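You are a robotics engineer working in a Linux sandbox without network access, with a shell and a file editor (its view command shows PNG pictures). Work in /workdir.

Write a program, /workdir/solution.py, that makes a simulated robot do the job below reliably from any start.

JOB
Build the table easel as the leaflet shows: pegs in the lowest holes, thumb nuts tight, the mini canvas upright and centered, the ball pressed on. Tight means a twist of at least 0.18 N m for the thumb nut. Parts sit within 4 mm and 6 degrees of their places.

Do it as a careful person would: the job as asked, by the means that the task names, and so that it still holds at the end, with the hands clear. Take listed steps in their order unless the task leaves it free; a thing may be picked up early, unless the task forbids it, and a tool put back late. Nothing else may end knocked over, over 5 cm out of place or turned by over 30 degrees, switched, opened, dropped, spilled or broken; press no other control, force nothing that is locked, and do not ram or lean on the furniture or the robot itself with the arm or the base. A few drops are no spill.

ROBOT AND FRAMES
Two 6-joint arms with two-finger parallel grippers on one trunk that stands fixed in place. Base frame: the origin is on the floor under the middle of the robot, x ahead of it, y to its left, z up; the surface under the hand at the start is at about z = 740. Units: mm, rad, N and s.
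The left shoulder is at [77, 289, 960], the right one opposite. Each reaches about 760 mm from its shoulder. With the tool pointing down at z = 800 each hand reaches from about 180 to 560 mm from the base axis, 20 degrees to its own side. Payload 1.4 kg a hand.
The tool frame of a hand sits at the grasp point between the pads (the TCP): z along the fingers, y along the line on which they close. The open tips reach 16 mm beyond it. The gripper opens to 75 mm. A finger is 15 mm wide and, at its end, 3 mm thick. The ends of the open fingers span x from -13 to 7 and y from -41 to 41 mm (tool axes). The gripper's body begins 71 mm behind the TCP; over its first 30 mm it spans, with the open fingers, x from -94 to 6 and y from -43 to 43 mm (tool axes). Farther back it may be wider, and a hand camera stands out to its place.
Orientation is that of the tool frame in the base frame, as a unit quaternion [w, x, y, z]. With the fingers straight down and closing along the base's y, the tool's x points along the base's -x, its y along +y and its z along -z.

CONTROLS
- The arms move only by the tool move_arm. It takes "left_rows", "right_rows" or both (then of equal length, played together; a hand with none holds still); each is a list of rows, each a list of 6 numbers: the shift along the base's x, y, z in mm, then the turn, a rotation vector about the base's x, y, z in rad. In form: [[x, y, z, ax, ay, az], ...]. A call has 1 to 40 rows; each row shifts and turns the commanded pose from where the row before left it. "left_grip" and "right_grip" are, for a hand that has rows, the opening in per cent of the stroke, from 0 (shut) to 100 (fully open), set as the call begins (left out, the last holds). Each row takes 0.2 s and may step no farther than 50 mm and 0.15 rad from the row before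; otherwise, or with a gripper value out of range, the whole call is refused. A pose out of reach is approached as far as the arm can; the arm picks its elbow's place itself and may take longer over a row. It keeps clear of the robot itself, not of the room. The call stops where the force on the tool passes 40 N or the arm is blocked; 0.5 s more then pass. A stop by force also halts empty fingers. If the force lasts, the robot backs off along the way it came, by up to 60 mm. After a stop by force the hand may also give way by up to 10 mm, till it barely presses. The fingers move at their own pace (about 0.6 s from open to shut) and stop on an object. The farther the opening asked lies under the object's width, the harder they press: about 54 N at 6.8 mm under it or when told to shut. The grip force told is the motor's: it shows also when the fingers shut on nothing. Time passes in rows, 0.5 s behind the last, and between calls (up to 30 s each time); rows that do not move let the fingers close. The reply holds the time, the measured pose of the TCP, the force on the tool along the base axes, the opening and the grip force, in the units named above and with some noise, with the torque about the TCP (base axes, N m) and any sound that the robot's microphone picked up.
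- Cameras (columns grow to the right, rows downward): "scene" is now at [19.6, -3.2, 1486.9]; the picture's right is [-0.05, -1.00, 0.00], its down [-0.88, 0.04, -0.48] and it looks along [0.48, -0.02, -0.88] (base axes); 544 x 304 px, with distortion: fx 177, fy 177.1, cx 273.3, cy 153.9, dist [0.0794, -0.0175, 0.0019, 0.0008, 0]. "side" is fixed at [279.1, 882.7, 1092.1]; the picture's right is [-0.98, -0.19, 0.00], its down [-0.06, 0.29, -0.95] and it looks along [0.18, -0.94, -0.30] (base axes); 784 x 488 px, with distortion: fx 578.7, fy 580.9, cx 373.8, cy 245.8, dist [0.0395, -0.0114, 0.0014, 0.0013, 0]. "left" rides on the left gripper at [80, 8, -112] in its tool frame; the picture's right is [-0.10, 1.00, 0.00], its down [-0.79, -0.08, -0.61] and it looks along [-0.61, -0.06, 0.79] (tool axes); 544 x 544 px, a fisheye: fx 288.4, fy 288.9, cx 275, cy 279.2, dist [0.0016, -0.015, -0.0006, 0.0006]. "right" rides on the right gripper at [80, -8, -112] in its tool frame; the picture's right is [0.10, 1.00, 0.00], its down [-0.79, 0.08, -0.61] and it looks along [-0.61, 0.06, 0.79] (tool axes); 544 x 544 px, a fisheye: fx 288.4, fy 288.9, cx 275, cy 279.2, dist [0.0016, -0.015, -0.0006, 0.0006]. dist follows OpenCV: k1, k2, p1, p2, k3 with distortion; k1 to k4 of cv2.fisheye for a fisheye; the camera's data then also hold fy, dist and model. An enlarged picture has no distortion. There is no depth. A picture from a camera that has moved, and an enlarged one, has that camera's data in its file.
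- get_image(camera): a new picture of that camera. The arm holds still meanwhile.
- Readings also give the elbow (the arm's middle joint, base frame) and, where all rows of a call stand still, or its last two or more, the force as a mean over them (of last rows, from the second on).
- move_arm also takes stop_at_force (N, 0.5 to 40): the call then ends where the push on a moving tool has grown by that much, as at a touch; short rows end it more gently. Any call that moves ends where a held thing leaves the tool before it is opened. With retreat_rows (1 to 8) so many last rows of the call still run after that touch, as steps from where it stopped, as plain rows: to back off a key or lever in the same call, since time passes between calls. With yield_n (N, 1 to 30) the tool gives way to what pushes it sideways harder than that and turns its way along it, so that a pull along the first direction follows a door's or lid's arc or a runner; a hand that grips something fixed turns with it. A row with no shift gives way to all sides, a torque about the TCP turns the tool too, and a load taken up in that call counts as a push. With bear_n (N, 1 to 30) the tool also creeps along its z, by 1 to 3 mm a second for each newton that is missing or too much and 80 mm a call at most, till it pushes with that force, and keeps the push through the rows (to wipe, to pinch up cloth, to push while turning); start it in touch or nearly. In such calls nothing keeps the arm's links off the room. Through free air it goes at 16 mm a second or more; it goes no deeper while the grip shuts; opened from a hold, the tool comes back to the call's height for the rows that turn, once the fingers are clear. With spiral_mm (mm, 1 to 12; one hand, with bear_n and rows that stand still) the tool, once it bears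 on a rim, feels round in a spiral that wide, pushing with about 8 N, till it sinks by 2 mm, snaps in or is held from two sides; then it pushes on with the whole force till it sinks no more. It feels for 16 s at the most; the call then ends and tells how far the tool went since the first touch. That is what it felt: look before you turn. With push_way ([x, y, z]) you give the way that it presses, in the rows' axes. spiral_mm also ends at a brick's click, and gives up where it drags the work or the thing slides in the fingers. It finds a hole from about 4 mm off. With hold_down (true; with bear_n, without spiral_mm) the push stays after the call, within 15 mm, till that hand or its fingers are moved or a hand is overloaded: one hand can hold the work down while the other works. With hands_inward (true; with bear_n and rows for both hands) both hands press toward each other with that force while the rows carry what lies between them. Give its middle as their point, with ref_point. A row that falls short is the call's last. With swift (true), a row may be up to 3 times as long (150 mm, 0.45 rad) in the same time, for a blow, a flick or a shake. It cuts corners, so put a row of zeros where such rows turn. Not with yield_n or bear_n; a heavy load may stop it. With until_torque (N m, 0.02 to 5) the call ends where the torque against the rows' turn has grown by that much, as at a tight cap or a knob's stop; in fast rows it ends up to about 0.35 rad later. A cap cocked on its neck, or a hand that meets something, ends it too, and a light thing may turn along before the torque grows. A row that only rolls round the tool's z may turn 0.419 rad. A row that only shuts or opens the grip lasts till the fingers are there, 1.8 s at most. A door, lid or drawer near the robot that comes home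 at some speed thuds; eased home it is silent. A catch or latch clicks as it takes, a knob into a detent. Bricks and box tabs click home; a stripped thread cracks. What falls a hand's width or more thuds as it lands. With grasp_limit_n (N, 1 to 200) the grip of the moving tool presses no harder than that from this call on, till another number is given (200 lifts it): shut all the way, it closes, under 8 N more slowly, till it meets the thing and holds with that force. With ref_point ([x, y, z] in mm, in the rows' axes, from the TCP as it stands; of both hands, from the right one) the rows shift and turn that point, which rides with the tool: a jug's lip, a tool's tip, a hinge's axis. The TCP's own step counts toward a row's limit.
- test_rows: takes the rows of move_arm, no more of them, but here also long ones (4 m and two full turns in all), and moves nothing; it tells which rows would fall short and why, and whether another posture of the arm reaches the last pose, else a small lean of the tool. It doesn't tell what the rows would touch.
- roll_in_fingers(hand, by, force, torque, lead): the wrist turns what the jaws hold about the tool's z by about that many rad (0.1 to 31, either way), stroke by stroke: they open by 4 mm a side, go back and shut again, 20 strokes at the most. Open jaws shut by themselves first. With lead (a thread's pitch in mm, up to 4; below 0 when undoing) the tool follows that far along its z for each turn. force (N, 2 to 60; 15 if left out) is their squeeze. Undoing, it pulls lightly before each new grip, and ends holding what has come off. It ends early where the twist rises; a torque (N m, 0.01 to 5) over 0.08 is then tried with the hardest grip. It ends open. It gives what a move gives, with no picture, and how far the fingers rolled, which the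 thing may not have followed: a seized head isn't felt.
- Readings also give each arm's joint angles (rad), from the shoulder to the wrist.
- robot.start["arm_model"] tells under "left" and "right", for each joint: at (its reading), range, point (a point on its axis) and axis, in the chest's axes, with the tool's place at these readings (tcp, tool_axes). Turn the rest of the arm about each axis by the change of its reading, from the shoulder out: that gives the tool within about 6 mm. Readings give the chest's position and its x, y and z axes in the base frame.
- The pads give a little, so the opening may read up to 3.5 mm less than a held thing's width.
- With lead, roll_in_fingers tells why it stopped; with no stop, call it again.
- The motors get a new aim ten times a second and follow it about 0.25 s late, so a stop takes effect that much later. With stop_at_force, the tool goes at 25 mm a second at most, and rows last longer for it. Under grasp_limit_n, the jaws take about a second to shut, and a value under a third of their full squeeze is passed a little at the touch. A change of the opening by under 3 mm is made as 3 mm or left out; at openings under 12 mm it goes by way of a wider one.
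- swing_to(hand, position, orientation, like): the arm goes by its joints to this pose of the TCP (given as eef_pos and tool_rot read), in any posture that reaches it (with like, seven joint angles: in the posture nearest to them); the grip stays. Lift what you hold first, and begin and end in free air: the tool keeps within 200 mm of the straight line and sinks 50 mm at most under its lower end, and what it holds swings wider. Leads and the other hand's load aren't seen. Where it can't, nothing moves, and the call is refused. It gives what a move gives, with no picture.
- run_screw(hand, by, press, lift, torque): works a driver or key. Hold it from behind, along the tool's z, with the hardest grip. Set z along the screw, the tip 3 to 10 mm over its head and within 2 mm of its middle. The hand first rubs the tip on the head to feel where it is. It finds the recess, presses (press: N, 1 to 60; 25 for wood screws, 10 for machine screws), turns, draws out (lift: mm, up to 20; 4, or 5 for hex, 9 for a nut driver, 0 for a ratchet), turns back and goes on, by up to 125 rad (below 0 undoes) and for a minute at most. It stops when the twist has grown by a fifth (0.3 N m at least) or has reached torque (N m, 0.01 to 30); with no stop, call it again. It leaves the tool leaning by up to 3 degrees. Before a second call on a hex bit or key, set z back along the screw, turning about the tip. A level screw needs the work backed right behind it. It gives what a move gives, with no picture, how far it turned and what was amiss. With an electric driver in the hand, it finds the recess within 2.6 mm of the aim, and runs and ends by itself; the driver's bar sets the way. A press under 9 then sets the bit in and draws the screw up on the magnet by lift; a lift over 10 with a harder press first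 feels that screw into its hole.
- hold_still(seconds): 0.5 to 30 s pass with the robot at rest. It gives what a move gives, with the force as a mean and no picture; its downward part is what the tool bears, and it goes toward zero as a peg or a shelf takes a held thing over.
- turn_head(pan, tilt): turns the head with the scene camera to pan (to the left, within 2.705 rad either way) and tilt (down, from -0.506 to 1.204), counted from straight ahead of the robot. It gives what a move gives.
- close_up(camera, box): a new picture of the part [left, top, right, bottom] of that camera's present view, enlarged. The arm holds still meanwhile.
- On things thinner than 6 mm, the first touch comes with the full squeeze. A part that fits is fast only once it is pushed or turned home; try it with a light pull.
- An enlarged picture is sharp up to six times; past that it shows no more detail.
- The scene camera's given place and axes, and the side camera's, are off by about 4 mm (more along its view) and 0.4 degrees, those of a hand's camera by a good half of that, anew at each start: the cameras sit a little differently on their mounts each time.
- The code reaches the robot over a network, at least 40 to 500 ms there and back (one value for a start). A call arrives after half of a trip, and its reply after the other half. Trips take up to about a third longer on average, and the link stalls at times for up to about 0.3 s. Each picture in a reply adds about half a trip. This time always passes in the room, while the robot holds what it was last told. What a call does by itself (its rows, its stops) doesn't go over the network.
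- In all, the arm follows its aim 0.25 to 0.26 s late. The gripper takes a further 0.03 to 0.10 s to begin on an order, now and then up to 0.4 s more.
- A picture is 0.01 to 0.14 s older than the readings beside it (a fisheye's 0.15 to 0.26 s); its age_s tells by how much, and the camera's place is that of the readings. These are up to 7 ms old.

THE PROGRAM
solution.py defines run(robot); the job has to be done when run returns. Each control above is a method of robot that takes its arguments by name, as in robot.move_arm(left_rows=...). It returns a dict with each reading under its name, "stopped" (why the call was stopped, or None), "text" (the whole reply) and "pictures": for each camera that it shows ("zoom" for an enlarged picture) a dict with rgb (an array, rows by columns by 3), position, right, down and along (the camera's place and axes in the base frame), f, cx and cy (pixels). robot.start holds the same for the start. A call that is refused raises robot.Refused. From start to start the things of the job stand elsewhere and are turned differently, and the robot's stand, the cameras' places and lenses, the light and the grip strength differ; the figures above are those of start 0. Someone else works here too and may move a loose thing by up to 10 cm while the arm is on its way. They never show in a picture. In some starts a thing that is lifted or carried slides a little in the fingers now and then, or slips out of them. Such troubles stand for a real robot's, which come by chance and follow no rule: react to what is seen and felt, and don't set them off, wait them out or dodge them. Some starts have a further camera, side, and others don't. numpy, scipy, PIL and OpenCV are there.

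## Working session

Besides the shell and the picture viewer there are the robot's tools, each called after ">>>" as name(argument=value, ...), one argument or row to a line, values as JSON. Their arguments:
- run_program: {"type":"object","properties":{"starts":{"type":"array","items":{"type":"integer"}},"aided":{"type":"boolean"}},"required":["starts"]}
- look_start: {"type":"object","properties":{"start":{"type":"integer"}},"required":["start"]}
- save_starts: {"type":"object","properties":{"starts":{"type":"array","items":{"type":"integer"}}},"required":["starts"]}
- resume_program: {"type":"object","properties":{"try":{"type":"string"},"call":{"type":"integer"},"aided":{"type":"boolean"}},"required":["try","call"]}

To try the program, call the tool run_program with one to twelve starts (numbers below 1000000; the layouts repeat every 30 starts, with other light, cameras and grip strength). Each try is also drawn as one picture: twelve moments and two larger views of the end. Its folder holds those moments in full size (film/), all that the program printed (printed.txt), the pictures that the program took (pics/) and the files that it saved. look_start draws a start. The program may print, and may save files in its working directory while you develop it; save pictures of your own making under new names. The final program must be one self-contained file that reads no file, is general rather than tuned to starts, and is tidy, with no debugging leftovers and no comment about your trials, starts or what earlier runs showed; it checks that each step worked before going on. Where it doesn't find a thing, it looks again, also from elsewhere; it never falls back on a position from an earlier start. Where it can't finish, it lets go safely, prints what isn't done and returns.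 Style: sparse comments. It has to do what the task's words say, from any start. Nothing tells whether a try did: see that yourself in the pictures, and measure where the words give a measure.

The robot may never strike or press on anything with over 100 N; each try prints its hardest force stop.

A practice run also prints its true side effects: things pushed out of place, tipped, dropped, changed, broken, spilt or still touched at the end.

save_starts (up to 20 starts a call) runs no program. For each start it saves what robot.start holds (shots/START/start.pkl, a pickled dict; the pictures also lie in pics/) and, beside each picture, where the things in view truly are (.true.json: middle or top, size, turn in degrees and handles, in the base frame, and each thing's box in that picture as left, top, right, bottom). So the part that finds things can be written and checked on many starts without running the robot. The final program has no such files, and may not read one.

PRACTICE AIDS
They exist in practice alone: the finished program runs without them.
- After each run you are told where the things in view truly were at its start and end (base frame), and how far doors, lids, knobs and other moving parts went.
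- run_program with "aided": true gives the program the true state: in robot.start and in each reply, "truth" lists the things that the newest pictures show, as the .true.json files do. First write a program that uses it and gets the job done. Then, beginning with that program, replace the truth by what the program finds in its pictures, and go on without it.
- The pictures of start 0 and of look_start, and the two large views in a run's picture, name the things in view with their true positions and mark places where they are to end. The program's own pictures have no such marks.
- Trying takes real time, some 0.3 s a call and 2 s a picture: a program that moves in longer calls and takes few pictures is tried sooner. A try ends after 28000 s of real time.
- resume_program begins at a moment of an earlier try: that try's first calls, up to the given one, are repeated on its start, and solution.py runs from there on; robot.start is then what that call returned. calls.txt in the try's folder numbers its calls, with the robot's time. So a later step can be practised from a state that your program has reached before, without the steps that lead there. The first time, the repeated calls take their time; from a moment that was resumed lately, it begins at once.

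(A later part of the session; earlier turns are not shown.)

>>> resume_program(
  try="052_start78",
  call=799,
  aided=true,
)

```text
start 78: the program ran to its end; ended at 1915 s after 33 calls; force stops 0; side effects: none; picture: runs/056_start78/film.png
truly, at the start (base frame, mm): easel base middle [452.0, 204.0, 764.0], turned 26.0 degrees; easel upright middle [323.0, 496.0, 748.0], turned 6.0 degrees; ledge peg middle [537.0, -128.0, 747.0], turned 5.0 degrees; easel upright middle [427.0, 488.0, 748.0], turned -6.0 degrees; ledge peg middle [247.0, 133.0, 747.0], turned 156.0 degrees; canvas ledge middle [372.0, -12.0, 750.0], turned 1.0 degrees; cross rail middle [363.0, -102.0, 748.0], turned 16.0 degrees; easel mast middle [233.0, 516.0, 746.0], turned -14.0 degrees; mini canvas middle [586.0, 461.0, 821.0], turned -82.0 degrees; canvas clamp middle [340.0, -278.0, 753.0], turned -67.0 degrees; thumb nut middle [243.0, 53.0, 747.0], turned -99.0 degrees; thumb nut middle [490.0, -217.0, 747.0], turned -91.0 degrees; mast ball middle [326.0, -175.0, 751.0], turned 82.0 degrees; peg holder middle [260.0, -200.0, 755.0], turned -90.0 degrees; canvas holder middle [587.0, 461.0, 755.0], turned -82.0 degrees; leaflet middle [701.0, 29.0, 873.0], turned -91.0 degrees
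truly, at the end (base frame, mm): easel base middle [397.0, 29.0, 764.0], turned 13.0 degrees; easel upright middle [336.0, 4.0, 848.0], turned 12.0 degrees; ledge peg middle [465.0, 22.0, 803.0], turned 18.0 degrees; easel upright middle [462.0, 33.0, 848.0], turned 12.0 degrees; ledge peg middle [339.0, -7.0, 803.0], turned 17.0 degrees; canvas ledge middle [403.0, 0.0, 821.0], turned 13.0 degrees; cross rail middle [396.0, 31.0, 916.0], turned -167.0 degrees; easel mast middle [397.0, 27.0, 887.0], turned 13.0 degrees; mini canvas middle [401.0, 4.0, 898.0], turned 13.0 degrees; canvas clamp middle [396.0, 30.0, 976.0], turned 13.0 degrees; thumb nut middle [332.0, 19.0, 931.0], turned -10.0 degrees; thumb nut middle [459.0, 47.0, 931.0], turned -86.0 degrees; mast ball middle [392.0, 50.0, 1014.0], turned 125.0 degrees; wine charm box middle [280.0, -640.0, 753.0], turned -82.0 degrees; brush box middle [390.0, -680.0, 751.0], turned -92.0 degrees; varnish jar middle [280.0, -740.0, 760.0], turned -90.0 degrees
```

```bash
cd /workdir && cut -c1-250 runs/056_start78/log.txt | grep -v "shown\|watch"
```

```text
STROKE left 7.499999999999999
 seated [-0.75  0.96  2.73 -0.2  -0.23 -0.07]
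 seated [ 0.94 -0.92  0.81 -0.    0.08  0.07]
 seated [-0.5   0.68  2.51 -0.04  0.04  0.1 ]
  LEAN [-0.2   3.27 -0.02]
  drawn [-0.76 -9.89  0.5 ] 25.0 [-3.56  3.98 -3.32]
  drawn [-1.16 -0.47  0.21] 25.0 [ 2.72 -2.51  2.22]
HOLDER [77.16 11.28  0.    0.    0.    0.95]
look holder 0.95 [1.42] [-0.37  1.43  0.    0.    0.   -0.02] [ 0.01  0.    0.   -0.06 -0.09  0.05]
look holder 0.95 [1.43] [ 0.08  1.58  0.    0.    0.   -0.08] [ 1.15  0.02  1.1  -0.05  0.2   0.05]
HOLDER [3.06 0.92 0.   0.   0.   0.25]
SAVED 13 call 818
CLOCK 12 back 9 2 [0,1,0] [-1,1,0] [0,0,0] [0,0,0] [-1,1,-1] [-1,2,1] [-1,2,1] [-131,2,1] [0,3,0] [-2,4,-1] [-1,3,-1] [0,4,-2]
eye 780 56 2.21 242 [ 0.48 -0.86 -0.15] [-0.04  0.17  0.98]
   rivals [ 1.13  6.    9.   12.  ] [0.9  0.55 0.54 0.53]
   rivals [ 1.03  6.    9.   12.  ] [0.91 0.57 0.55 0.51]
 inspected canvas [-1.18  0.49  1.02 -0.53  0.2   0.24]
SAVED 14 call 821
CLOCK 13 canvas 17 6 [0,1,0] [-1,1,0] [0,0,0] [0,0,0] [-1,1,-1] [-1,2,1] [-1,2,1] [-1,1,1] [0,3,0] [-2,4,-1] [-1,3,-1] [0,4,-2]
eye 617 60 2.02 223 [ 0.96  0.07 -0.27] [-0.04  0.18  0.98]
   rivals [-1.99  3.    6.    9.   12.  ] [1.33 0.63 0.58 0.52 0.38]
   rivals [-2.03  0.    3.    6.    9.   12.  ] [1.32 1.35 0.61 0.54 0.45 0.35]
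 inspected clamp [ 0.86  0.07 -1.89 -1.42  0.55  0.23]
SAVED 15 call 824
CLOCK 14 clamp 26 9 [0,1,0] [-1,1,0] [0,0,0] [0,0,0] [-1,1,-1] [-1,2,1] [-1,2,1] [-1,1,1] [0,3,0] [-2,4,-1] [-1,3,-1] [0,4,-2]
eye 566 60 2.82 199 [ 0.95  0.23 -0.21] [-0.04  0.18  0.98]
   rivals [ 0.07  3.    6.    9.   12.  ] [1.28 0.93 0.38 0.41 0.46]
   rivals [ 0.15  3.    6.    9.   12.  ] [1.29 1.22 0.42 0.34 0.28]
 inspected ball [0.91 0.25 1.21 0.01 0.07 0.03]
SAVED 16 call 827
CLOCK 15 ball 31 11 [0,1,0] [-1,1,0] [0,0,0] [0,0,0] [-1,1,-1] [-1,2,1] [-1,2,1] [-1,1,1] [0,3,0] [-2,4,-1] [-1,3,-1] [0,4,-2]
DONE 31 11
VERDICT upright[0,1,0] upright[-1,1,0] peg[0,0,0] peg[0,0,0] ledge[-1,1,-1] rail[-1,2,1] nut[-1,2,1] nut[-1,1,1] mast[0,3,0] canvas[-2,4,-1] clamp[-1,3,-1] ball[0,4,-2]
```

```bash
cd /workdir && python final.py solution.py && cp solution.py old/final_1.py
```

```text
undefined set()
unused globals [] ['numpy']
unused attrs set()
2800 lines
```

>>> run_program(
  starts=[20,21,22,23,24,25,26,27,28,29],
  aided=false,
)

```text
start 20: the program ran to its end; ended at 1971 s after 967 calls; force stops 0; side effects: none; picture: runs/057_start20/film.png
truly, at the start (base frame, mm): easel base middle [565.0, 109.0, 764.0], turned -76.0 degrees; easel upright middle [408.0, 313.0, 748.0], turned -1.0 degrees; ledge peg middle [455.0, -225.0, 747.0], turned 79.0 degrees; easel upright middle [488.0, 368.0, 748.0], turned 20.0 degrees; ledge peg middle [508.0, -229.0, 747.0], turned 25.0 degrees; canvas ledge middle [481.0, -94.0, 750.0], turned -18.0 degrees; cross rail middle [404.0, 90.0, 748.0], turned 97.0 degrees; easel mast middle [338.0, 328.0, 746.0], turned -10.0 degrees; mini canvas middle [609.0, 380.0, 821.0], turned -99.0 degrees; canvas clamp middle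 [630.0, -221.0, 753.0], turned -86.0 degrees; thumb nut middle [517.0, -356.0, 747.0], turned 51.0 degrees; thumb nut middle [325.0, -69.0, 747.0], turned 45.0 degrees; mast ball middle [661.0, -99.0, 751.0], turned 21.0 degrees; peg holder middle [360.0, -250.0, 755.0], turned -90.0 degrees; wine charm box middle [380.0, -690.0, 753.0], turned -82.0 degrees; varnish jar middle [380.0, -790.0, 760.0], turned -90.0 degrees
truly, at the end (base frame, mm): easel base middle [447.0, -72.0, 764.0], turned 74.0 degrees; easel upright middle [440.0, -137.0, 848.0], turned 73.0 degrees; ledge peg middle [452.0, -141.0, 803.0], turned 77.0 degrees; easel upright middle [476.0, -13.0, 848.0], turned 72.0 degrees; ledge peg middle [489.0, -17.0, 803.0], turned 69.0 degrees; canvas ledge middle [476.0, -80.0, 821.0], turned 74.0 degrees; cross rail middle [445.0, -72.0, 916.0], turned 74.0 degrees; easel mast middle [450.0, -73.0, 887.0], turned 74.0 degrees; mini canvas middle [472.0, -79.0, 898.0], turned 74.0 degrees; canvas clamp middle [447.0, -71.0, 976.0], turned 74.0 degrees; thumb nut middle [426.0, -133.0, 931.0], turned -23.0 degrees; thumb nut middle [462.0, -8.0, 931.0], turned -135.0 degrees; mast ball middle [427.0, -66.0, 1015.0], turned -56.0 degrees; peg holder middle [360.0, -250.0, 755.0], turned -90.0 degrees; wine charm box middle [380.0, -690.0, 753.0], turned -82.0 degrees; varnish jar middle [380.0, -790.0, 760.0], turned -90.0 degrees
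The easel is built.

start 21: the program ran to its end; ended at 1631 s after 767 calls; force stops 0; side effects: none; picture: runs/057_start21/film.png
truly, at the start (base frame, mm): easel base middle [326.0, 229.0, 764.0], turned -174.0 degrees; easel upright middle [319.0, 539.0, 748.0], turned 8.0 degrees; ledge peg middle [199.0, -226.0, 747.0], turned -175.0 degrees; easel upright middle [450.0, 492.0, 748.0], turned -17.0 degrees; ledge peg middle [338.0, -139.0, 747.0], turned -163.0 degrees; canvas ledge middle [370.0, 41.0, 750.0], turned 0.0 degrees; cross rail middle [493.0, -91.0, 748.0], turned 147.0 degrees; easel mast middle [252.0, 542.0, 746.0], turned 5.0 degrees; mini canvas middle [586.0, 401.0, 821.0], turned -117.0 degrees; canvas clamp middle [302.0, -283.0, 753.0], turned -78.0 degrees; thumb nut middle [303.0, 100.0, 747.0], turned -175.0 degrees; thumb nut middle [521.0, -190.0, 747.0], turned 102.0 degrees; mast ball middle [527.0, 229.0, 751.0], turned -72.0 degrees; peg holder middle [260.0, -150.0, 755.0], turned -90.0 degrees; canvas holder middle [587.0, 401.0, 755.0], turned -117.0 degrees
truly, at the end (base frame, mm): easel base middle [328.0, 28.0, 764.0], turned 165.0 degrees; easel upright middle [268.0, 55.0, 848.0], turned -17.0 degrees; easel upright middle [394.0, 22.0, 848.0], turned -17.0 degrees; ledge peg middle [397.0, 35.0, 803.0], turned 159.0 degrees; canvas ledge middle [336.0, 57.0, 821.0], turned 165.0 degrees; cross rail middle [328.0, 26.0, 916.0], turned 165.0 degrees; easel mast middle [329.0, 32.0, 887.0], turned -15.0 degrees; mini canvas middle [336.0, 53.0, 898.0], turned 165.0 degrees; canvas clamp middle [328.0, 29.0, 976.0], turned 165.0 degrees; thumb nut middle [264.0, 41.0, 931.0], turned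 130.0 degrees; thumb nut middle [390.0, 8.0, 931.0], turned -7.0 degrees; mast ball middle [323.0, 9.0, 1015.0], turned -120.0 degrees; wine charm box middle [280.0, -590.0, 753.0], turned -82.0 degrees; brush box middle [390.0, -630.0, 751.0], turned -92.0 degrees; varnish jar middle [280.0, -690.0, 760.0], turned -90.0 degrees; paint set middle [485.0, -635.0, 758.0], turned -87.0 degrees
The easel is built.

start 22: the program ran to its end; ended at 2007 s after 954 calls; force stops 0; side effects: none; picture: runs/057_start22/film.png
truly, at the start (base frame, mm): easel base middle [472.0, 182.0, 764.0], turned -122.0 degrees; easel upright middle [459.0, 501.0, 748.0], turned 7.0 degrees; ledge peg middle [334.0, 6.0, 747.0], turned -130.0 degrees; easel upright middle [505.0, 481.0, 748.0], turned 0.0 degrees; ledge peg middle [479.0, -153.0, 747.0], turned 10.0 degrees; canvas ledge middle [514.0, -7.0, 750.0], turned 178.0 degrees; cross rail middle [472.0, -85.0, 748.0], turned 173.0 degrees; easel mast middle [374.0, 505.0, 746.0], turned -3.0 degrees; mini canvas middle [641.0, 468.0, 821.0], turned -129.0 degrees; canvas clamp middle [550.0, -233.0, 753.0], turned 2.0 degrees; thumb nut middle [693.0, -57.0, 747.0], turned -12.0 degrees; thumb nut middle [611.0, -111.0, 747.0], turned -49.0 degrees; mast ball middle [713.0, 85.0, 751.0], turned 81.0 degrees; peg holder middle [410.0, -200.0, 755.0], turned -90.0 degrees; wine charm box middle [430.0, -640.0, 753.0], turned -82.0 degrees; varnish jar middle [430.0, -740.0, 760.0], turned -90.0 degrees
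truly, at the end (base frame, mm): easel base middle [456.0, -2.0, 764.0], turned 74.0 degrees; easel upright middle [449.0, -68.0, 848.0], turned 73.0 degrees; ledge peg middle [460.0, -71.0, 803.0], turned 84.0 degrees; easel upright middle [483.0, 58.0, 848.0], turned 73.0 degrees; ledge peg middle [497.0, 54.0, 803.0], turned 80.0 degrees; canvas ledge middle [484.0, -10.0, 821.0], turned 74.0 degrees; cross rail middle [453.0, -1.0, 916.0], turned -105.0 degrees; easel mast middle [458.0, -2.0, 887.0], turned 74.0 degrees; mini canvas middle [480.0, -8.0, 898.0], turned 74.0 degrees; canvas clamp middle [454.0, 0.0, 976.0], turned 74.0 degrees; thumb nut middle [434.0, -64.0, 930.0], turned 53.0 degrees; thumb nut middle [469.0, 62.0, 930.0], turned 145.0 degrees; mast ball middle [435.0, 5.0, 1014.0], turned 13.0 degrees; wine charm box middle [430.0, -640.0, 753.0], turned -82.0 degrees; varnish jar middle [430.0, -740.0, 760.0], turned -90.0 degrees
The easel is built.

start 23: the program ran to its end; ended at 1701 s after 789 calls; force stops 1, the hardest at 40 N; side effects: none; picture: runs/057_start23/film.png
truly, at the start (base frame, mm): easel base middle [544.0, 153.0, 764.0], turned -1.0 degrees; easel upright middle [505.0, 400.0, 748.0], turned 3.0 degrees; ledge peg middle [602.0, -103.0, 747.0], turned -54.0 degrees; easel upright middle [559.0, 394.0, 748.0], turned -11.0 degrees; ledge peg middle [696.0, -157.0, 747.0], turned -20.0 degrees; canvas ledge middle [603.0, -6.0, 750.0], turned 5.0 degrees; cross rail middle [608.0, -242.0, 748.0], turned -98.0 degrees; easel mast middle [446.0, 404.0, 746.0], turned -9.0 degrees; mini canvas middle [687.0, 392.0, 821.0], turned -61.0 degrees; canvas clamp middle [434.0, -155.0, 753.0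], turned 72.0 degrees; thumb nut middle [549.0, -127.0, 747.0], turned 125.0 degrees; thumb nut middle [518.0, -282.0, 747.0], turned -51.0 degrees; mast ball middle [416.0, -5.0, 751.0], turned -55.0 degrees; peg holder middle [460.0, -250.0, 755.0], turned -90.0 degrees; wine charm box middle [480.0, -690.0, 753.0], turned -82.0 degrees
truly, at the end (base frame, mm): easel base middle [499.0, 147.0, 764.0], turned 30.0 degrees; easel upright middle [448.0, 105.0, 848.0], turned 29.0 degrees; ledge peg middle [454.0, 95.0, 803.0], turned 52.0 degrees; easel upright middle [561.0, 170.0, 848.0], turned 28.0 degrees; ledge peg middle [568.0, 159.0, 803.0], turned 35.0 degrees; canvas ledge middle [514.0, 121.0, 821.0], turned 30.0 degrees; cross rail middle [499.0, 149.0, 916.0], turned 30.0 degrees; easel mast middle [501.0, 145.0, 887.0], turned 30.0 degrees; mini canvas middle [512.0, 125.0, 898.0], turned 30.0 degrees; canvas clamp middle [499.0, 148.0, 976.0], turned 30.0 degrees; thumb nut middle [441.0, 118.0, 931.0], turned 174.0 degrees; thumb nut middle [554.0, 183.0, 931.0], turned 66.0 degrees; mast ball middle [489.0, 166.0, 1014.0], turned 24.0 degrees; peg holder middle [460.0, -250.0, 755.0], turned -90.0 degrees; wine charm box middle [480.0, -690.0, 753.0], turned -82.0 degrees
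The easel is built.

start 24: the program ran to its end; ended at 806 s after 394 calls; force stops 0; side effects: none; picture: runs/057_start24/film.png
truly, at the start (base frame, mm): easel base middle [496.0, 146.0, 764.0], turned -163.0 degrees; easel upright middle [458.0, 436.0, 748.0], turned -9.0 degrees; ledge peg middle [703.0, -92.0, 747.0], turned 29.0 degrees; easel upright middle [561.0, 399.0, 748.0], turned 14.0 degrees; ledge peg middle [569.0, -5.0, 747.0], turned -40.0 degrees; canvas ledge middle [725.0, 152.0, 750.0], turned -92.0 degrees; cross rail middle [442.0, -75.0, 748.0], turned 58.0 degrees; easel mast middle [384.0, 447.0, 746.0], turned 6.0 degrees; mini canvas middle [711.0, 424.0, 821.0], turned -52.0 degrees; canvas clamp middle [554.0, -183.0, 753.0], turned -149.0 degrees; thumb nut middle [659.0, -173.0, 747.0], turned -153.0 degrees; thumb nut middle [644.0, -2.0, 747.0], turned 156.0 degrees; mast ball middle [516.0, -284.0, 751.0], turned 156.0 degrees; peg holder middle [410.0, -250.0, 755.0], turned -90.0 degrees
truly, at the end (base frame, mm): easel base middle [441.0, -24.0, 764.0], turned -91.0 degrees; easel upright middle [431.0, -89.0, 848.0], turned 89.0 degrees; ledge peg middle [418.0, -88.0, 803.0], turned -105.0 degrees; easel upright middle [433.0, 41.0, 848.0], turned 89.0 degrees; ledge peg middle [420.0, 41.0, 803.0], turned -83.0 degrees; canvas ledge middle [725.0, 152.0, 750.0], turned -92.0 degrees; cross rail middle [428.0, -396.0, 748.0], turned 17.0 degrees; easel mast middle [384.0, 447.0, 746.0], turned 6.0 degrees; mini canvas middle [711.0, 424.0, 821.0], turned -52.0 degrees; canvas clamp middle [554.0, -183.0, 753.0], turned -149.0 degrees; thumb nut middle [659.0, -173.0, 747.0], turned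 -153.0 degrees; thumb nut middle [644.0, -2.0, 747.0], turned 156.0 degrees; mast ball middle [516.0, -284.0, 751.0], turned 156.0 degrees; peg holder middle [410.0, -250.0, 755.0], turned -90.0 degrees; wine charm box middle [430.0, -690.0, 753.0], turned -82.0 degrees
Stopped while fitting the ledge: the ledge can't be moved.
Not done: fitting the ledge, fitting the rail, fitting the nut, fitting the nut, fitting the mast, fitting the canvas, fitting the clamp, fitting the ball.

start 25: the program ran to its end; ended at 1848 s after 751 calls; force stops 0; side effects: none; picture: runs/057_start25/film.png
truly, at the start (base frame, mm): easel base middle [523.0, 85.0, 764.0], turned 89.0 degrees; easel upright middle [414.0, 375.0, 748.0], turned -5.0 degrees; ledge peg middle [320.0, -28.0, 747.0], turned -54.0 degrees; easel upright middle [468.0, 329.0, 748.0], turned -6.0 degrees; ledge peg middle [603.0, -181.0, 747.0], turned 155.0 degrees; canvas ledge middle [441.0, -105.0, 750.0], turned -1.0 degrees; cross rail middle [446.0, -169.0, 748.0], turned 180.0 degrees; easel mast middle [323.0, 341.0, 746.0], turned -11.0 degrees; mini canvas middle [565.0, 347.0, 821.0], turned -104.0 degrees; canvas clamp middle [538.0, -270.0, 753.0], turned 52.0 degrees; thumb nut middle [405.0, -372.0, 747.0], turned 162.0 degrees; thumb nut middle [427.0, -265.0, 747.0], turned -140.0 degrees; mast ball middle [652.0, -44.0, 751.0], turned 73.0 degrees; peg holder middle [360.0, -300.0, 755.0], turned -90.0 degrees; canvas holder middle [566.0, 347.0, 755.0], turned -104.0 degrees
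truly, at the end (base frame, mm): easel base middle [446.0, -21.0, 764.0], turned 87.0 degrees; easel upright middle [454.0, -86.0, 848.0], turned 87.0 degrees; ledge peg middle [467.0, -87.0, 803.0], turned 81.0 degrees; easel upright middle [460.0, 44.0, 848.0], turned 86.0 degrees; ledge peg middle [473.0, 43.0, 803.0], turned 109.0 degrees; canvas ledge middle [476.0, -22.0, 821.0], turned 87.0 degrees; cross rail middle [444.0, -20.0, 916.0], turned -93.0 degrees; easel mast middle [449.0, -20.0, 887.0], turned 87.0 degrees; mini canvas middle [472.0, -22.0, 898.0], turned 87.0 degrees; canvas clamp middle [445.0, -19.0, 976.0], turned 87.0 degrees; thumb nut middle [445.0, 45.0, 931.0], turned -137.0 degrees; thumb nut middle [439.0, -85.0, 931.0], turned -55.0 degrees; mast ball middle [424.0, -19.0, 1014.0], turned 114.0 degrees; peg holder middle [360.0, -300.0, 755.0], turned -90.0 degrees; wine charm box middle [380.0, -740.0, 753.0], turned -82.0 degrees; canvas holder middle [566.0, 347.0, 755.0], turned -104.0 degrees
The easel is built.

start 26: the program ran to its end; ended at 1712 s after 742 calls; force stops 0; side effects: none; picture: runs/057_start26/film.png
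truly, at the start (base frame, mm): easel base middle [300.0, 160.0, 764.0], turned 4.0 degrees; easel upright middle [313.0, 359.0, 748.0], turned -9.0 degrees; ledge peg middle [458.0, -242.0, 747.0], turned 173.0 degrees; easel upright middle [382.0, 382.0, 748.0], turned -14.0 degrees; ledge peg middle [327.0, -173.0, 747.0], turned -171.0 degrees; canvas ledge middle [329.0, -28.0, 750.0], turned -171.0 degrees; cross rail middle [574.0, -10.0, 748.0], turned -83.0 degrees; easel mast middle [248.0, 447.0, 746.0], turned 7.0 degrees; mini canvas middle [499.0, 429.0, 821.0], turned -105.0 degrees; canvas clamp middle [550.0, -214.0, 753.0], turned -172.0 degrees; thumb nut middle [486.0, -50.0, 747.0], turned -51.0 degrees; thumb nut middle [443.0, -163.0, 747.0], turned -169.0 degrees; mast ball middle [481.0, 162.0, 751.0], turned -37.0 degrees; peg holder middle [260.0, -250.0, 755.0], turned -90.0 degrees; wine charm box middle [280.0, -690.0, 753.0], turned -82.0 degrees; canvas holder middle [500.0, 429.0, 755.0], turned -105.0 degrees
truly, at the end (base frame, mm): easel base middle [328.0, 29.0, 764.0], turned 162.0 degrees; easel upright middle [393.0, 20.0, 848.0], turned -19.0 degrees; ledge peg middle [397.0, 31.0, 803.0], turned 156.0 degrees; easel upright middle [270.0, 59.0, 848.0], turned -19.0 degrees; ledge peg middle [274.0, 71.0, 803.0], turned 155.0 degrees; canvas ledge middle [338.0, 57.0, 821.0], turned 162.0 degrees; cross rail middle [328.0, 27.0, 916.0], turned -18.0 degrees; easel mast middle [329.0, 32.0, 887.0], turned -18.0 degrees; mini canvas middle [336.0, 53.0, 898.0], turned 162.0 degrees; canvas clamp middle [328.0, 28.0, 976.0], turned 162.0 degrees; thumb nut middle [265.0, 45.0, 931.0], turned 157.0 degrees; thumb nut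 middle [389.0, 6.0, 931.0], turned -125.0 degrees; mast ball middle [322.0, 9.0, 1015.0], turned 27.0 degrees; wine charm box middle [280.0, -690.0, 753.0], turned -82.0 degrees; peg holder middle [260.0, -250.0, 755.0], turned -90.0 degrees; canvas holder middle [500.0, 429.0, 755.0], turned -105.0 degrees
The easel is built.

start 27: the program ran to its end; ended at 1929 s after 842 calls; force stops 0; side effects: none; picture: runs/057_start27/film.png
truly, at the start (base frame, mm): easel base middle [523.0, 64.0, 764.0], turned -86.0 degrees; easel upright middle [470.0, 326.0, 748.0], turned -6.0 degrees; ledge peg middle [647.0, -245.0, 747.0], turned -32.0 degrees; easel upright middle [568.0, 310.0, 748.0], turned 9.0 degrees; ledge peg middle [504.0, -378.0, 747.0], turned 174.0 degrees; canvas ledge middle [498.0, -226.0, 750.0], turned -87.0 degrees; cross rail middle [372.0, 4.0, 748.0], turned 104.0 degrees; easel mast middle [403.0, 341.0, 746.0], turned 6.0 degrees; mini canvas middle [733.0, 329.0, 821.0], turned -113.0 degrees; canvas clamp middle [625.0, -105.0, 753.0], turned 6.0 degrees; thumb nut middle [559.0, -375.0, 747.0], turned -105.0 degrees; thumb nut middle [587.0, -272.0, 747.0], turned 122.0 degrees; mast ball middle [574.0, -197.0, 751.0], turned -11.0 degrees; peg holder middle [410.0, -350.0, 755.0], turned -90.0 degrees
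truly, at the end (base frame, mm): easel base middle [418.0, -142.0, 764.0], turned 90.0 degrees; easel upright middle [429.0, -207.0, 848.0], turned 89.0 degrees; ledge peg middle [441.0, -77.0, 803.0], turned 95.0 degrees; easel upright middle [430.0, -77.0, 848.0], turned 88.0 degrees; ledge peg middle [441.0, -207.0, 803.0], turned 95.0 degrees; canvas ledge middle [448.0, -143.0, 821.0], turned 90.0 degrees; cross rail middle [416.0, -143.0, 916.0], turned 90.0 degrees; easel mast middle [421.0, -142.0, 887.0], turned 90.0 degrees; mini canvas middle [444.0, -142.0, 898.0], turned 90.0 degrees; canvas clamp middle [417.0, -142.0, 976.0], turned 90.0 degrees; thumb nut middle [414.0, -207.0, 931.0], turned -89.0 degrees; thumb nut middle [415.0, -77.0, 931.0], turned -53.0 degrees; mast ball middle [397.0, -142.0, 1014.0], turned -149.0 degrees; peg holder middle [410.0, -350.0, 755.0], turned -90.0 degrees
The easel is built.

start 28: the program ran to its end; ended at 1900 s after 873 calls; force stops 0; side effects: none; picture: runs/057_start28/film.png
truly, at the start (base frame, mm): easel base middle [566.0, 212.0, 764.0], turned -102.0 degrees; easel upright middle [464.0, 542.0, 748.0], turned 2.0 degrees; ledge peg middle [671.0, -166.0, 747.0], turned 44.0 degrees; easel upright middle [513.0, 503.0, 748.0], turned -4.0 degrees; ledge peg middle [697.0, -34.0, 747.0], turned 85.0 degrees; canvas ledge middle [530.0, 37.0, 750.0], turned 0.0 degrees; cross rail middle [368.0, 70.0, 748.0], turned 91.0 degrees; easel mast middle [394.0, 456.0, 746.0], turned -11.0 degrees; mini canvas middle [696.0, 527.0, 821.0], turned -73.0 degrees; canvas clamp middle [475.0, -86.0, 753.0], turned -96.0 degrees; thumb nut middle [614.0, -69.0, 747.0], turned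 144.0 degrees; thumb nut middle [503.0, -159.0, 747.0], turned -39.0 degrees; mast ball middle [384.0, 291.0, 751.0], turned 166.0 degrees; peg holder middle [410.0, -150.0, 755.0], turned -90.0 degrees; wine charm box middle [430.0, -590.0, 753.0], turned -82.0 degrees; varnish jar middle [430.0, -690.0, 760.0], turned -90.0 degrees
truly, at the end (base frame, mm): easel base middle [490.0, 222.0, 764.0], turned 59.0 degrees; easel upright middle [533.0, 272.0, 848.0], turned 57.0 degrees; ledge peg middle [476.0, 155.0, 803.0], turned 64.0 degrees; easel upright middle [465.0, 161.0, 848.0], turned 58.0 degrees; ledge peg middle [544.0, 266.0, 803.0], turned 65.0 degrees; canvas ledge middle [515.0, 207.0, 821.0], turned 59.0 degrees; cross rail middle [488.0, 223.0, 916.0], turned -121.0 degrees; easel mast middle [492.0, 221.0, 887.0], turned 59.0 degrees; mini canvas middle [511.0, 209.0, 898.0], turned 59.0 degrees; canvas clamp middle [489.0, 223.0, 976.0], turned 59.0 degrees; thumb nut middle [520.0, 280.0, 931.0], turned -133.0 degrees; thumb nut middle [453.0, 169.0, 931.0], turned 63.0 degrees; mast ball middle [472.0, 233.0, 1015.0], turned -112.0 degrees; wine charm box middle [430.0, -590.0, 753.0], turned -82.0 degrees; varnish jar middle [430.0, -690.0, 760.0], turned -90.0 degrees; brush box middle [540.0, -630.0, 751.0], turned -92.0 degrees
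The easel is built.

start 29: the program ran to its end; ended at 1587 s after 748 calls; force stops 0; side effects: none; picture: runs/057_start29/film.png
truly, at the start (base frame, mm): easel base middle [484.0, 225.0, 764.0], turned -6.0 degrees; easel upright middle [393.0, 461.0, 748.0], turned -5.0 degrees; ledge peg middle [407.0, 94.0, 747.0], turned 130.0 degrees; easel upright middle [456.0, 510.0, 748.0], turned 6.0 degrees; ledge peg middle [312.0, 48.0, 747.0], turned -39.0 degrees; canvas ledge middle [469.0, 29.0, 750.0], turned -1.0 degrees; cross rail middle [477.0, -45.0, 748.0], turned 5.0 degrees; easel mast middle [323.0, 531.0, 746.0], turned -8.0 degrees; mini canvas middle [577.0, 562.0, 821.0], turned -108.0 degrees; canvas clamp middle [565.0, -108.0, 753.0], turned -93.0 degrees; thumb nut middle [311.0, 254.0, 747.0], turned -66.0 degrees; thumb nut middle [546.0, -191.0, 747.0], turned 167.0 degrees; mast ball middle [673.0, 264.0, 751.0], turned 121.0 degrees; wine charm box middle [380.0, -590.0, 753.0], turned -82.0 degrees; peg holder middle [360.0, -150.0, 755.0], turned -90.0 degrees; varnish jar middle [380.0, -690.0, 760.0], turned -90.0 degrees
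truly, at the end (base frame, mm): easel base middle [414.0, 219.0, 764.0], turned -165.0 degrees; easel upright middle [349.0, 213.0, 848.0], turned 14.0 degrees; ledge peg middle [346.0, 226.0, 803.0], turned -160.0 degrees; easel upright middle [474.0, 246.0, 848.0], turned 15.0 degrees; ledge peg middle [472.0, 257.0, 803.0], turned -170.0 degrees; canvas ledge middle [407.0, 248.0, 821.0], turned -166.0 degrees; cross rail middle [415.0, 217.0, 916.0], turned 14.0 degrees; easel mast middle [414.0, 222.0, 887.0], turned 14.0 degrees; mini canvas middle [409.0, 244.0, 898.0], turned -166.0 degrees; canvas clamp middle [415.0, 218.0, 976.0], turned -166.0 degrees; thumb nut middle [478.0, 232.0, 931.0], turned 83.0 degrees; thumb nut middle [353.0, 199.0, 931.0], turned -148.0 degrees; mast ball middle [420.0, 198.0, 1015.0], turned 135.0 degrees; wine charm box middle [380.0, -590.0, 753.0], turned -82.0 degrees; varnish jar middle [380.0, -690.0, 760.0], turned -90.0 degrees; brush box middle [490.0, -630.0, 751.0], turned -92.0 degrees
The easel is built.
```

```bash
cd /workdir && ls runs/057_start23 runs/057_start23/film && ls runs/057_start23/pics | head -5 && grep -n -i "stop" runs/057_start23/calls.txt | cut -c1-300 | grep -v "stop_at_force" | head; head -3 runs/057_start23/calls.txt | cut -c1-300; cat src/m_site.py; cat tile.py
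```

```text
runs/057_start23:
calls.txt
film
film.png
pics
printed.txt
solution.py

runs/057_start23/film:
00_0s.png
01_46s.png
02_118s.png
03_181s.png
04_269s.png
05_386s.png
06_609s.png
07_842s.png
08_1043s.png
09_1223s.png
10_1516s.png
11_1701s.png
000_left.json
000_left.png
000_right.json
000_right.png
000_scene.json
1 4.8 s move_arm
2 7.6 s move_arm
3 8.8 s turn_head


# ---------------------------------------------------------------- choosing where the easel is built

STAGING = 2.0
YARD = Shape(GREY).box((-125, 125), (-107, 107), (0, 60)).done()


def built_before(seat, T):
    """Stand-ins for the easel on a base at T as it is when the seat's turn comes."""
    return [Node(T, shape=SHAPES["base"])] + [Node(T @ BEAM @ s.poses[0], shape=SHAPES[s.kind])
                                              for s in SEATS[:SEATS.index(seat)]]


class Planner(Fastener):
    def menu(self, seat):
        """Runs of tool poses (base's axes) that seat a part clear of the easel, their openings, and costs by arm."""
        thing, on_table = self.of_kind(seat.kind)[-seat.side], shift(0, 0, TABLE)
        coming, shut, width, dislike = grips_for(thing, seat.kind == "canvas")
        taking = np.array([self.pick_costs(a, thing, coming, opening(coming, shut, width), dislike) for a in self.arms])
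        if seat.kind != "canvas":
            taking = np.minimum(taking, dislike + STAGING)
        runs, grip, which = seat.runs(shut, width)
        runs, gaps, cost = BEAM @ runs, np.minimum(75, width[grip] + 10), np.full((2, len(runs)), NEVER)
        for row, values in zip(cost, taking):
            np.minimum.at(row, which, values[:, None] + 0 * which)
        keep = np.flatnonzero((cost.min(0) < NEVER) & (runs[:, 0, 2, 2] < 0.3))
        keep = keep[np.argsort(cost.min(0)[keep] + self.rng.uniform(0, 2, len(keep)))[:600]]
        for gap in np.unique(gaps[keep]):
            k = keep[gaps[keep] == gap]
            clear = hand_gaps((on_table @ runs[k]).reshape(-1, 4, 4), gap, built_before(seat, on_table), 5)
            cost[:, k] += strain(clear.reshape(len(k), -1).min(1), 7, 1)
        keep = keep[cost.min(0)[keep] < NEVER][:220]
        return runs[keep], gaps[keep], cost[:, keep]

    def movables(self):
        return [t for t in self.things if t.kind in GRIPS and t.kind not in ("base", "canvas") and t.parent is None]

    def clear(self, area):
        for thing in self.movables():
            if part_gaps(thing.kind, thing.world()[None], [area], False)[0] < 0:
                self.clear_away(thing)

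    def hemmed_in(self, thing):
        """Whether the easel, once it has grown, would keep the hands from a part."""
        seat = [s for s in SEATS if s.kind == thing.kind][-1]
        later = self.taking_cost(thing, [t for t in self.things if t.kind != "base"] + built_before(seat, self.site))
        return later > 8 and later > self.taking_cost(thing) + 4

    def sites(self):
        """Poses of the base from which every part can be seated, and their costs."""
        grid = [(x, y, a) for x in np.arange(self.edge + 100, 560, 20) for y in np.arange(-200, 241, 25)
                for a in np.arange(24) * 15 * DEG]
        T = np.array([shift(x, y, TABLE) @ turn(EZ, a) for x, y, a in grid] + [self.base().world()])
        T = T[apply(T, CLOUDS["base"])[..., 0].min(1) > self.edge + 3]
        fixed = [t for t in self.things if t.kind in ("holder", "block", "canvas")] + self.fixtures
        cost = strain(part_gaps("base", T, fixed + [self.lane()], False), 40, 10)
        for thing in self.movables():
            own = apply(np.linalg.inv(T), apply(thing.world(), CLOUDS[thing.kind][::3]))
            cost += 1.2 * (np.abs(own[..., :2]) < YARD.high[:2]).all(2).any(1)
        menus = {seat: self.menu(seat) for seat in SEATS}
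        for seat in sorted(SEATS, key=lambda s: len(menus[s][0])):
            T, cost = T[cost < NEVER], cost[cost < NEVER]
            runs, _, extra = menus[seat]
            for k in batches(len(T), 100):
                ends = T[k, None, None] @ runs[:, [0, -1]]
                by_arm = [self.reach_cost(a, ends) + e for a, e in zip(self.arms, extra)]
                cost[k] += np.min(by_arm, (0, 2), initial=NEVER)
        best = np.argsort(cost)[:40]
        T, cost = T[best], cost[best]
        for i in np.flatnonzero(cost < NEVER):
            for seat, (runs, gaps, extra) in menus.items():
                free, hindered = [], []
                for arm, e in zip(self.arms, extra):
                    plain = self.reach_cost(arm, T[i] @ runs) + e
                    k = np.argsort(plain)[:12]
                    poses = (T[i] @ runs[k]).reshape(-1, 4, 4)
                    limbs = Space(arm, None, built_before(seat, T[i]) + fixed, 0).limbs(arm.joints(poses)[0]) + 4
                    clear = np.minimum(limbs, hand_gaps(poses, gaps[k].max(), fixed + [PLATFORM], NEVER))
                    free.append(plain.min())
                    hindered.append((plain[k] + strain(clear.reshape(len(k), -1).min(1), 20, 4)).min())
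                cost[i] += min(hindered) - min(free)
        return T[cost < NEVER], cost[cost < NEVER]

    def carry(self, thing, plan):
        if plan is None:
            raise Trouble(f"the {thing.kind} can't be moved")
        self.pick(thing, plan)
        self.put_down(plan.arm, plan.goal)

    def clear_away(self, thing):
        spots, crowding = self.spots(thing)
        near = norm(apply(spots, [thing.shape.centre])[:, 0, :2] - self.site[:2, 3], axis=1)
        cost = crowding + np.maximum(0, 260 - near) / 50
        best = np.argsort(cost)[:60]
        self.carry(thing, self.transfer_plan(thing, spots[best], cost[best]))

    def make_site(self):
        """Clears the place chosen for the easel and sets the base down there."""
        base = self.base()
        if self.site is None:
            T, cost = self.sites()
            if not len(T):
                raise Trouble("there is no place to build the easel")
            self.site = T[np.argmin(cost - 1.5 * np.isclose(T, base.world()).all((1, 2)))]
            self.reserved = [Node(self.site, shape=YARD), self.lane()]
            log("SITE", self.site[:3, 3], yaw_of(self.site) / DEG, cost.min())
        self.clear(self.reserved[0])
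        for thing in self.movables():
            if self.hemmed_in(thing):
                log("HEMMED", thing.kind)
                self.clear_away(thing)
        for _ in range(4):
            d = gap_between(base.world(), self.site)
            if norm(d[:2]) < 14 and abs(d[5]) < 6 * DEG:
                return
            plan = self.transfer_plan(base, self.site[None], np.zeros(1))
            log("BASE", plan and (plan.arm.hand, plan.cost))
            if plan is None or plan.cost > 12:
                spots = np.array([moved(self.site @ turn(EZ, a * 20 * DEG), (x, y, 0)) for a in range(18)
                                  for x in (0, 40) for y in (-60, 0, 60)])
                spots = spots[apply(spots, CLOUDS["base"])[..., 0].min(1) > self.edge]
                cost = strain(part_gaps("base", spots, [t for t in self.things if t is not base], False), 25, 8)
                halfway = self.transfer_plan(base, spots, cost + np.abs(gap_between(spots, self.site)[:, 5]))
                log("HALFWAY", halfway and (halfway.arm.hand, halfway.cost))
                plan = halfway if plan is None or halfway and halfway.cost + 5 < plan.cost else plan
            self.carry(base, plan)
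            self.look_at(plan.arm, base, 10)
        raise Trouble("the base can't be brought to its place")
import sys, numpy as np
from PIL import Image
def tile(files, out, cols=2, scale=1.0):
    ims=[Image.open(f).convert('RGB') for f in files]
    ims=[i.resize((int(i.width*scale),int(i.height*scale)),Image.LANCZOS) if scale!=1 else i for i in ims]
    w=max(i.width for i in ims); h=max(i.height for i in ims)
    rows=(len(ims)+cols-1)//cols
    o=Image.new('RGB',(w*cols,h*rows))
    for k,i in enumerate(ims): o.paste(i,((k%cols)*w,(k//cols)*h))
    o.save(out)
if __name__=='__main__':
    tile(sys.argv[4:], sys.argv[1], int(sys.argv[2]), float(sys.argv[3]))
```

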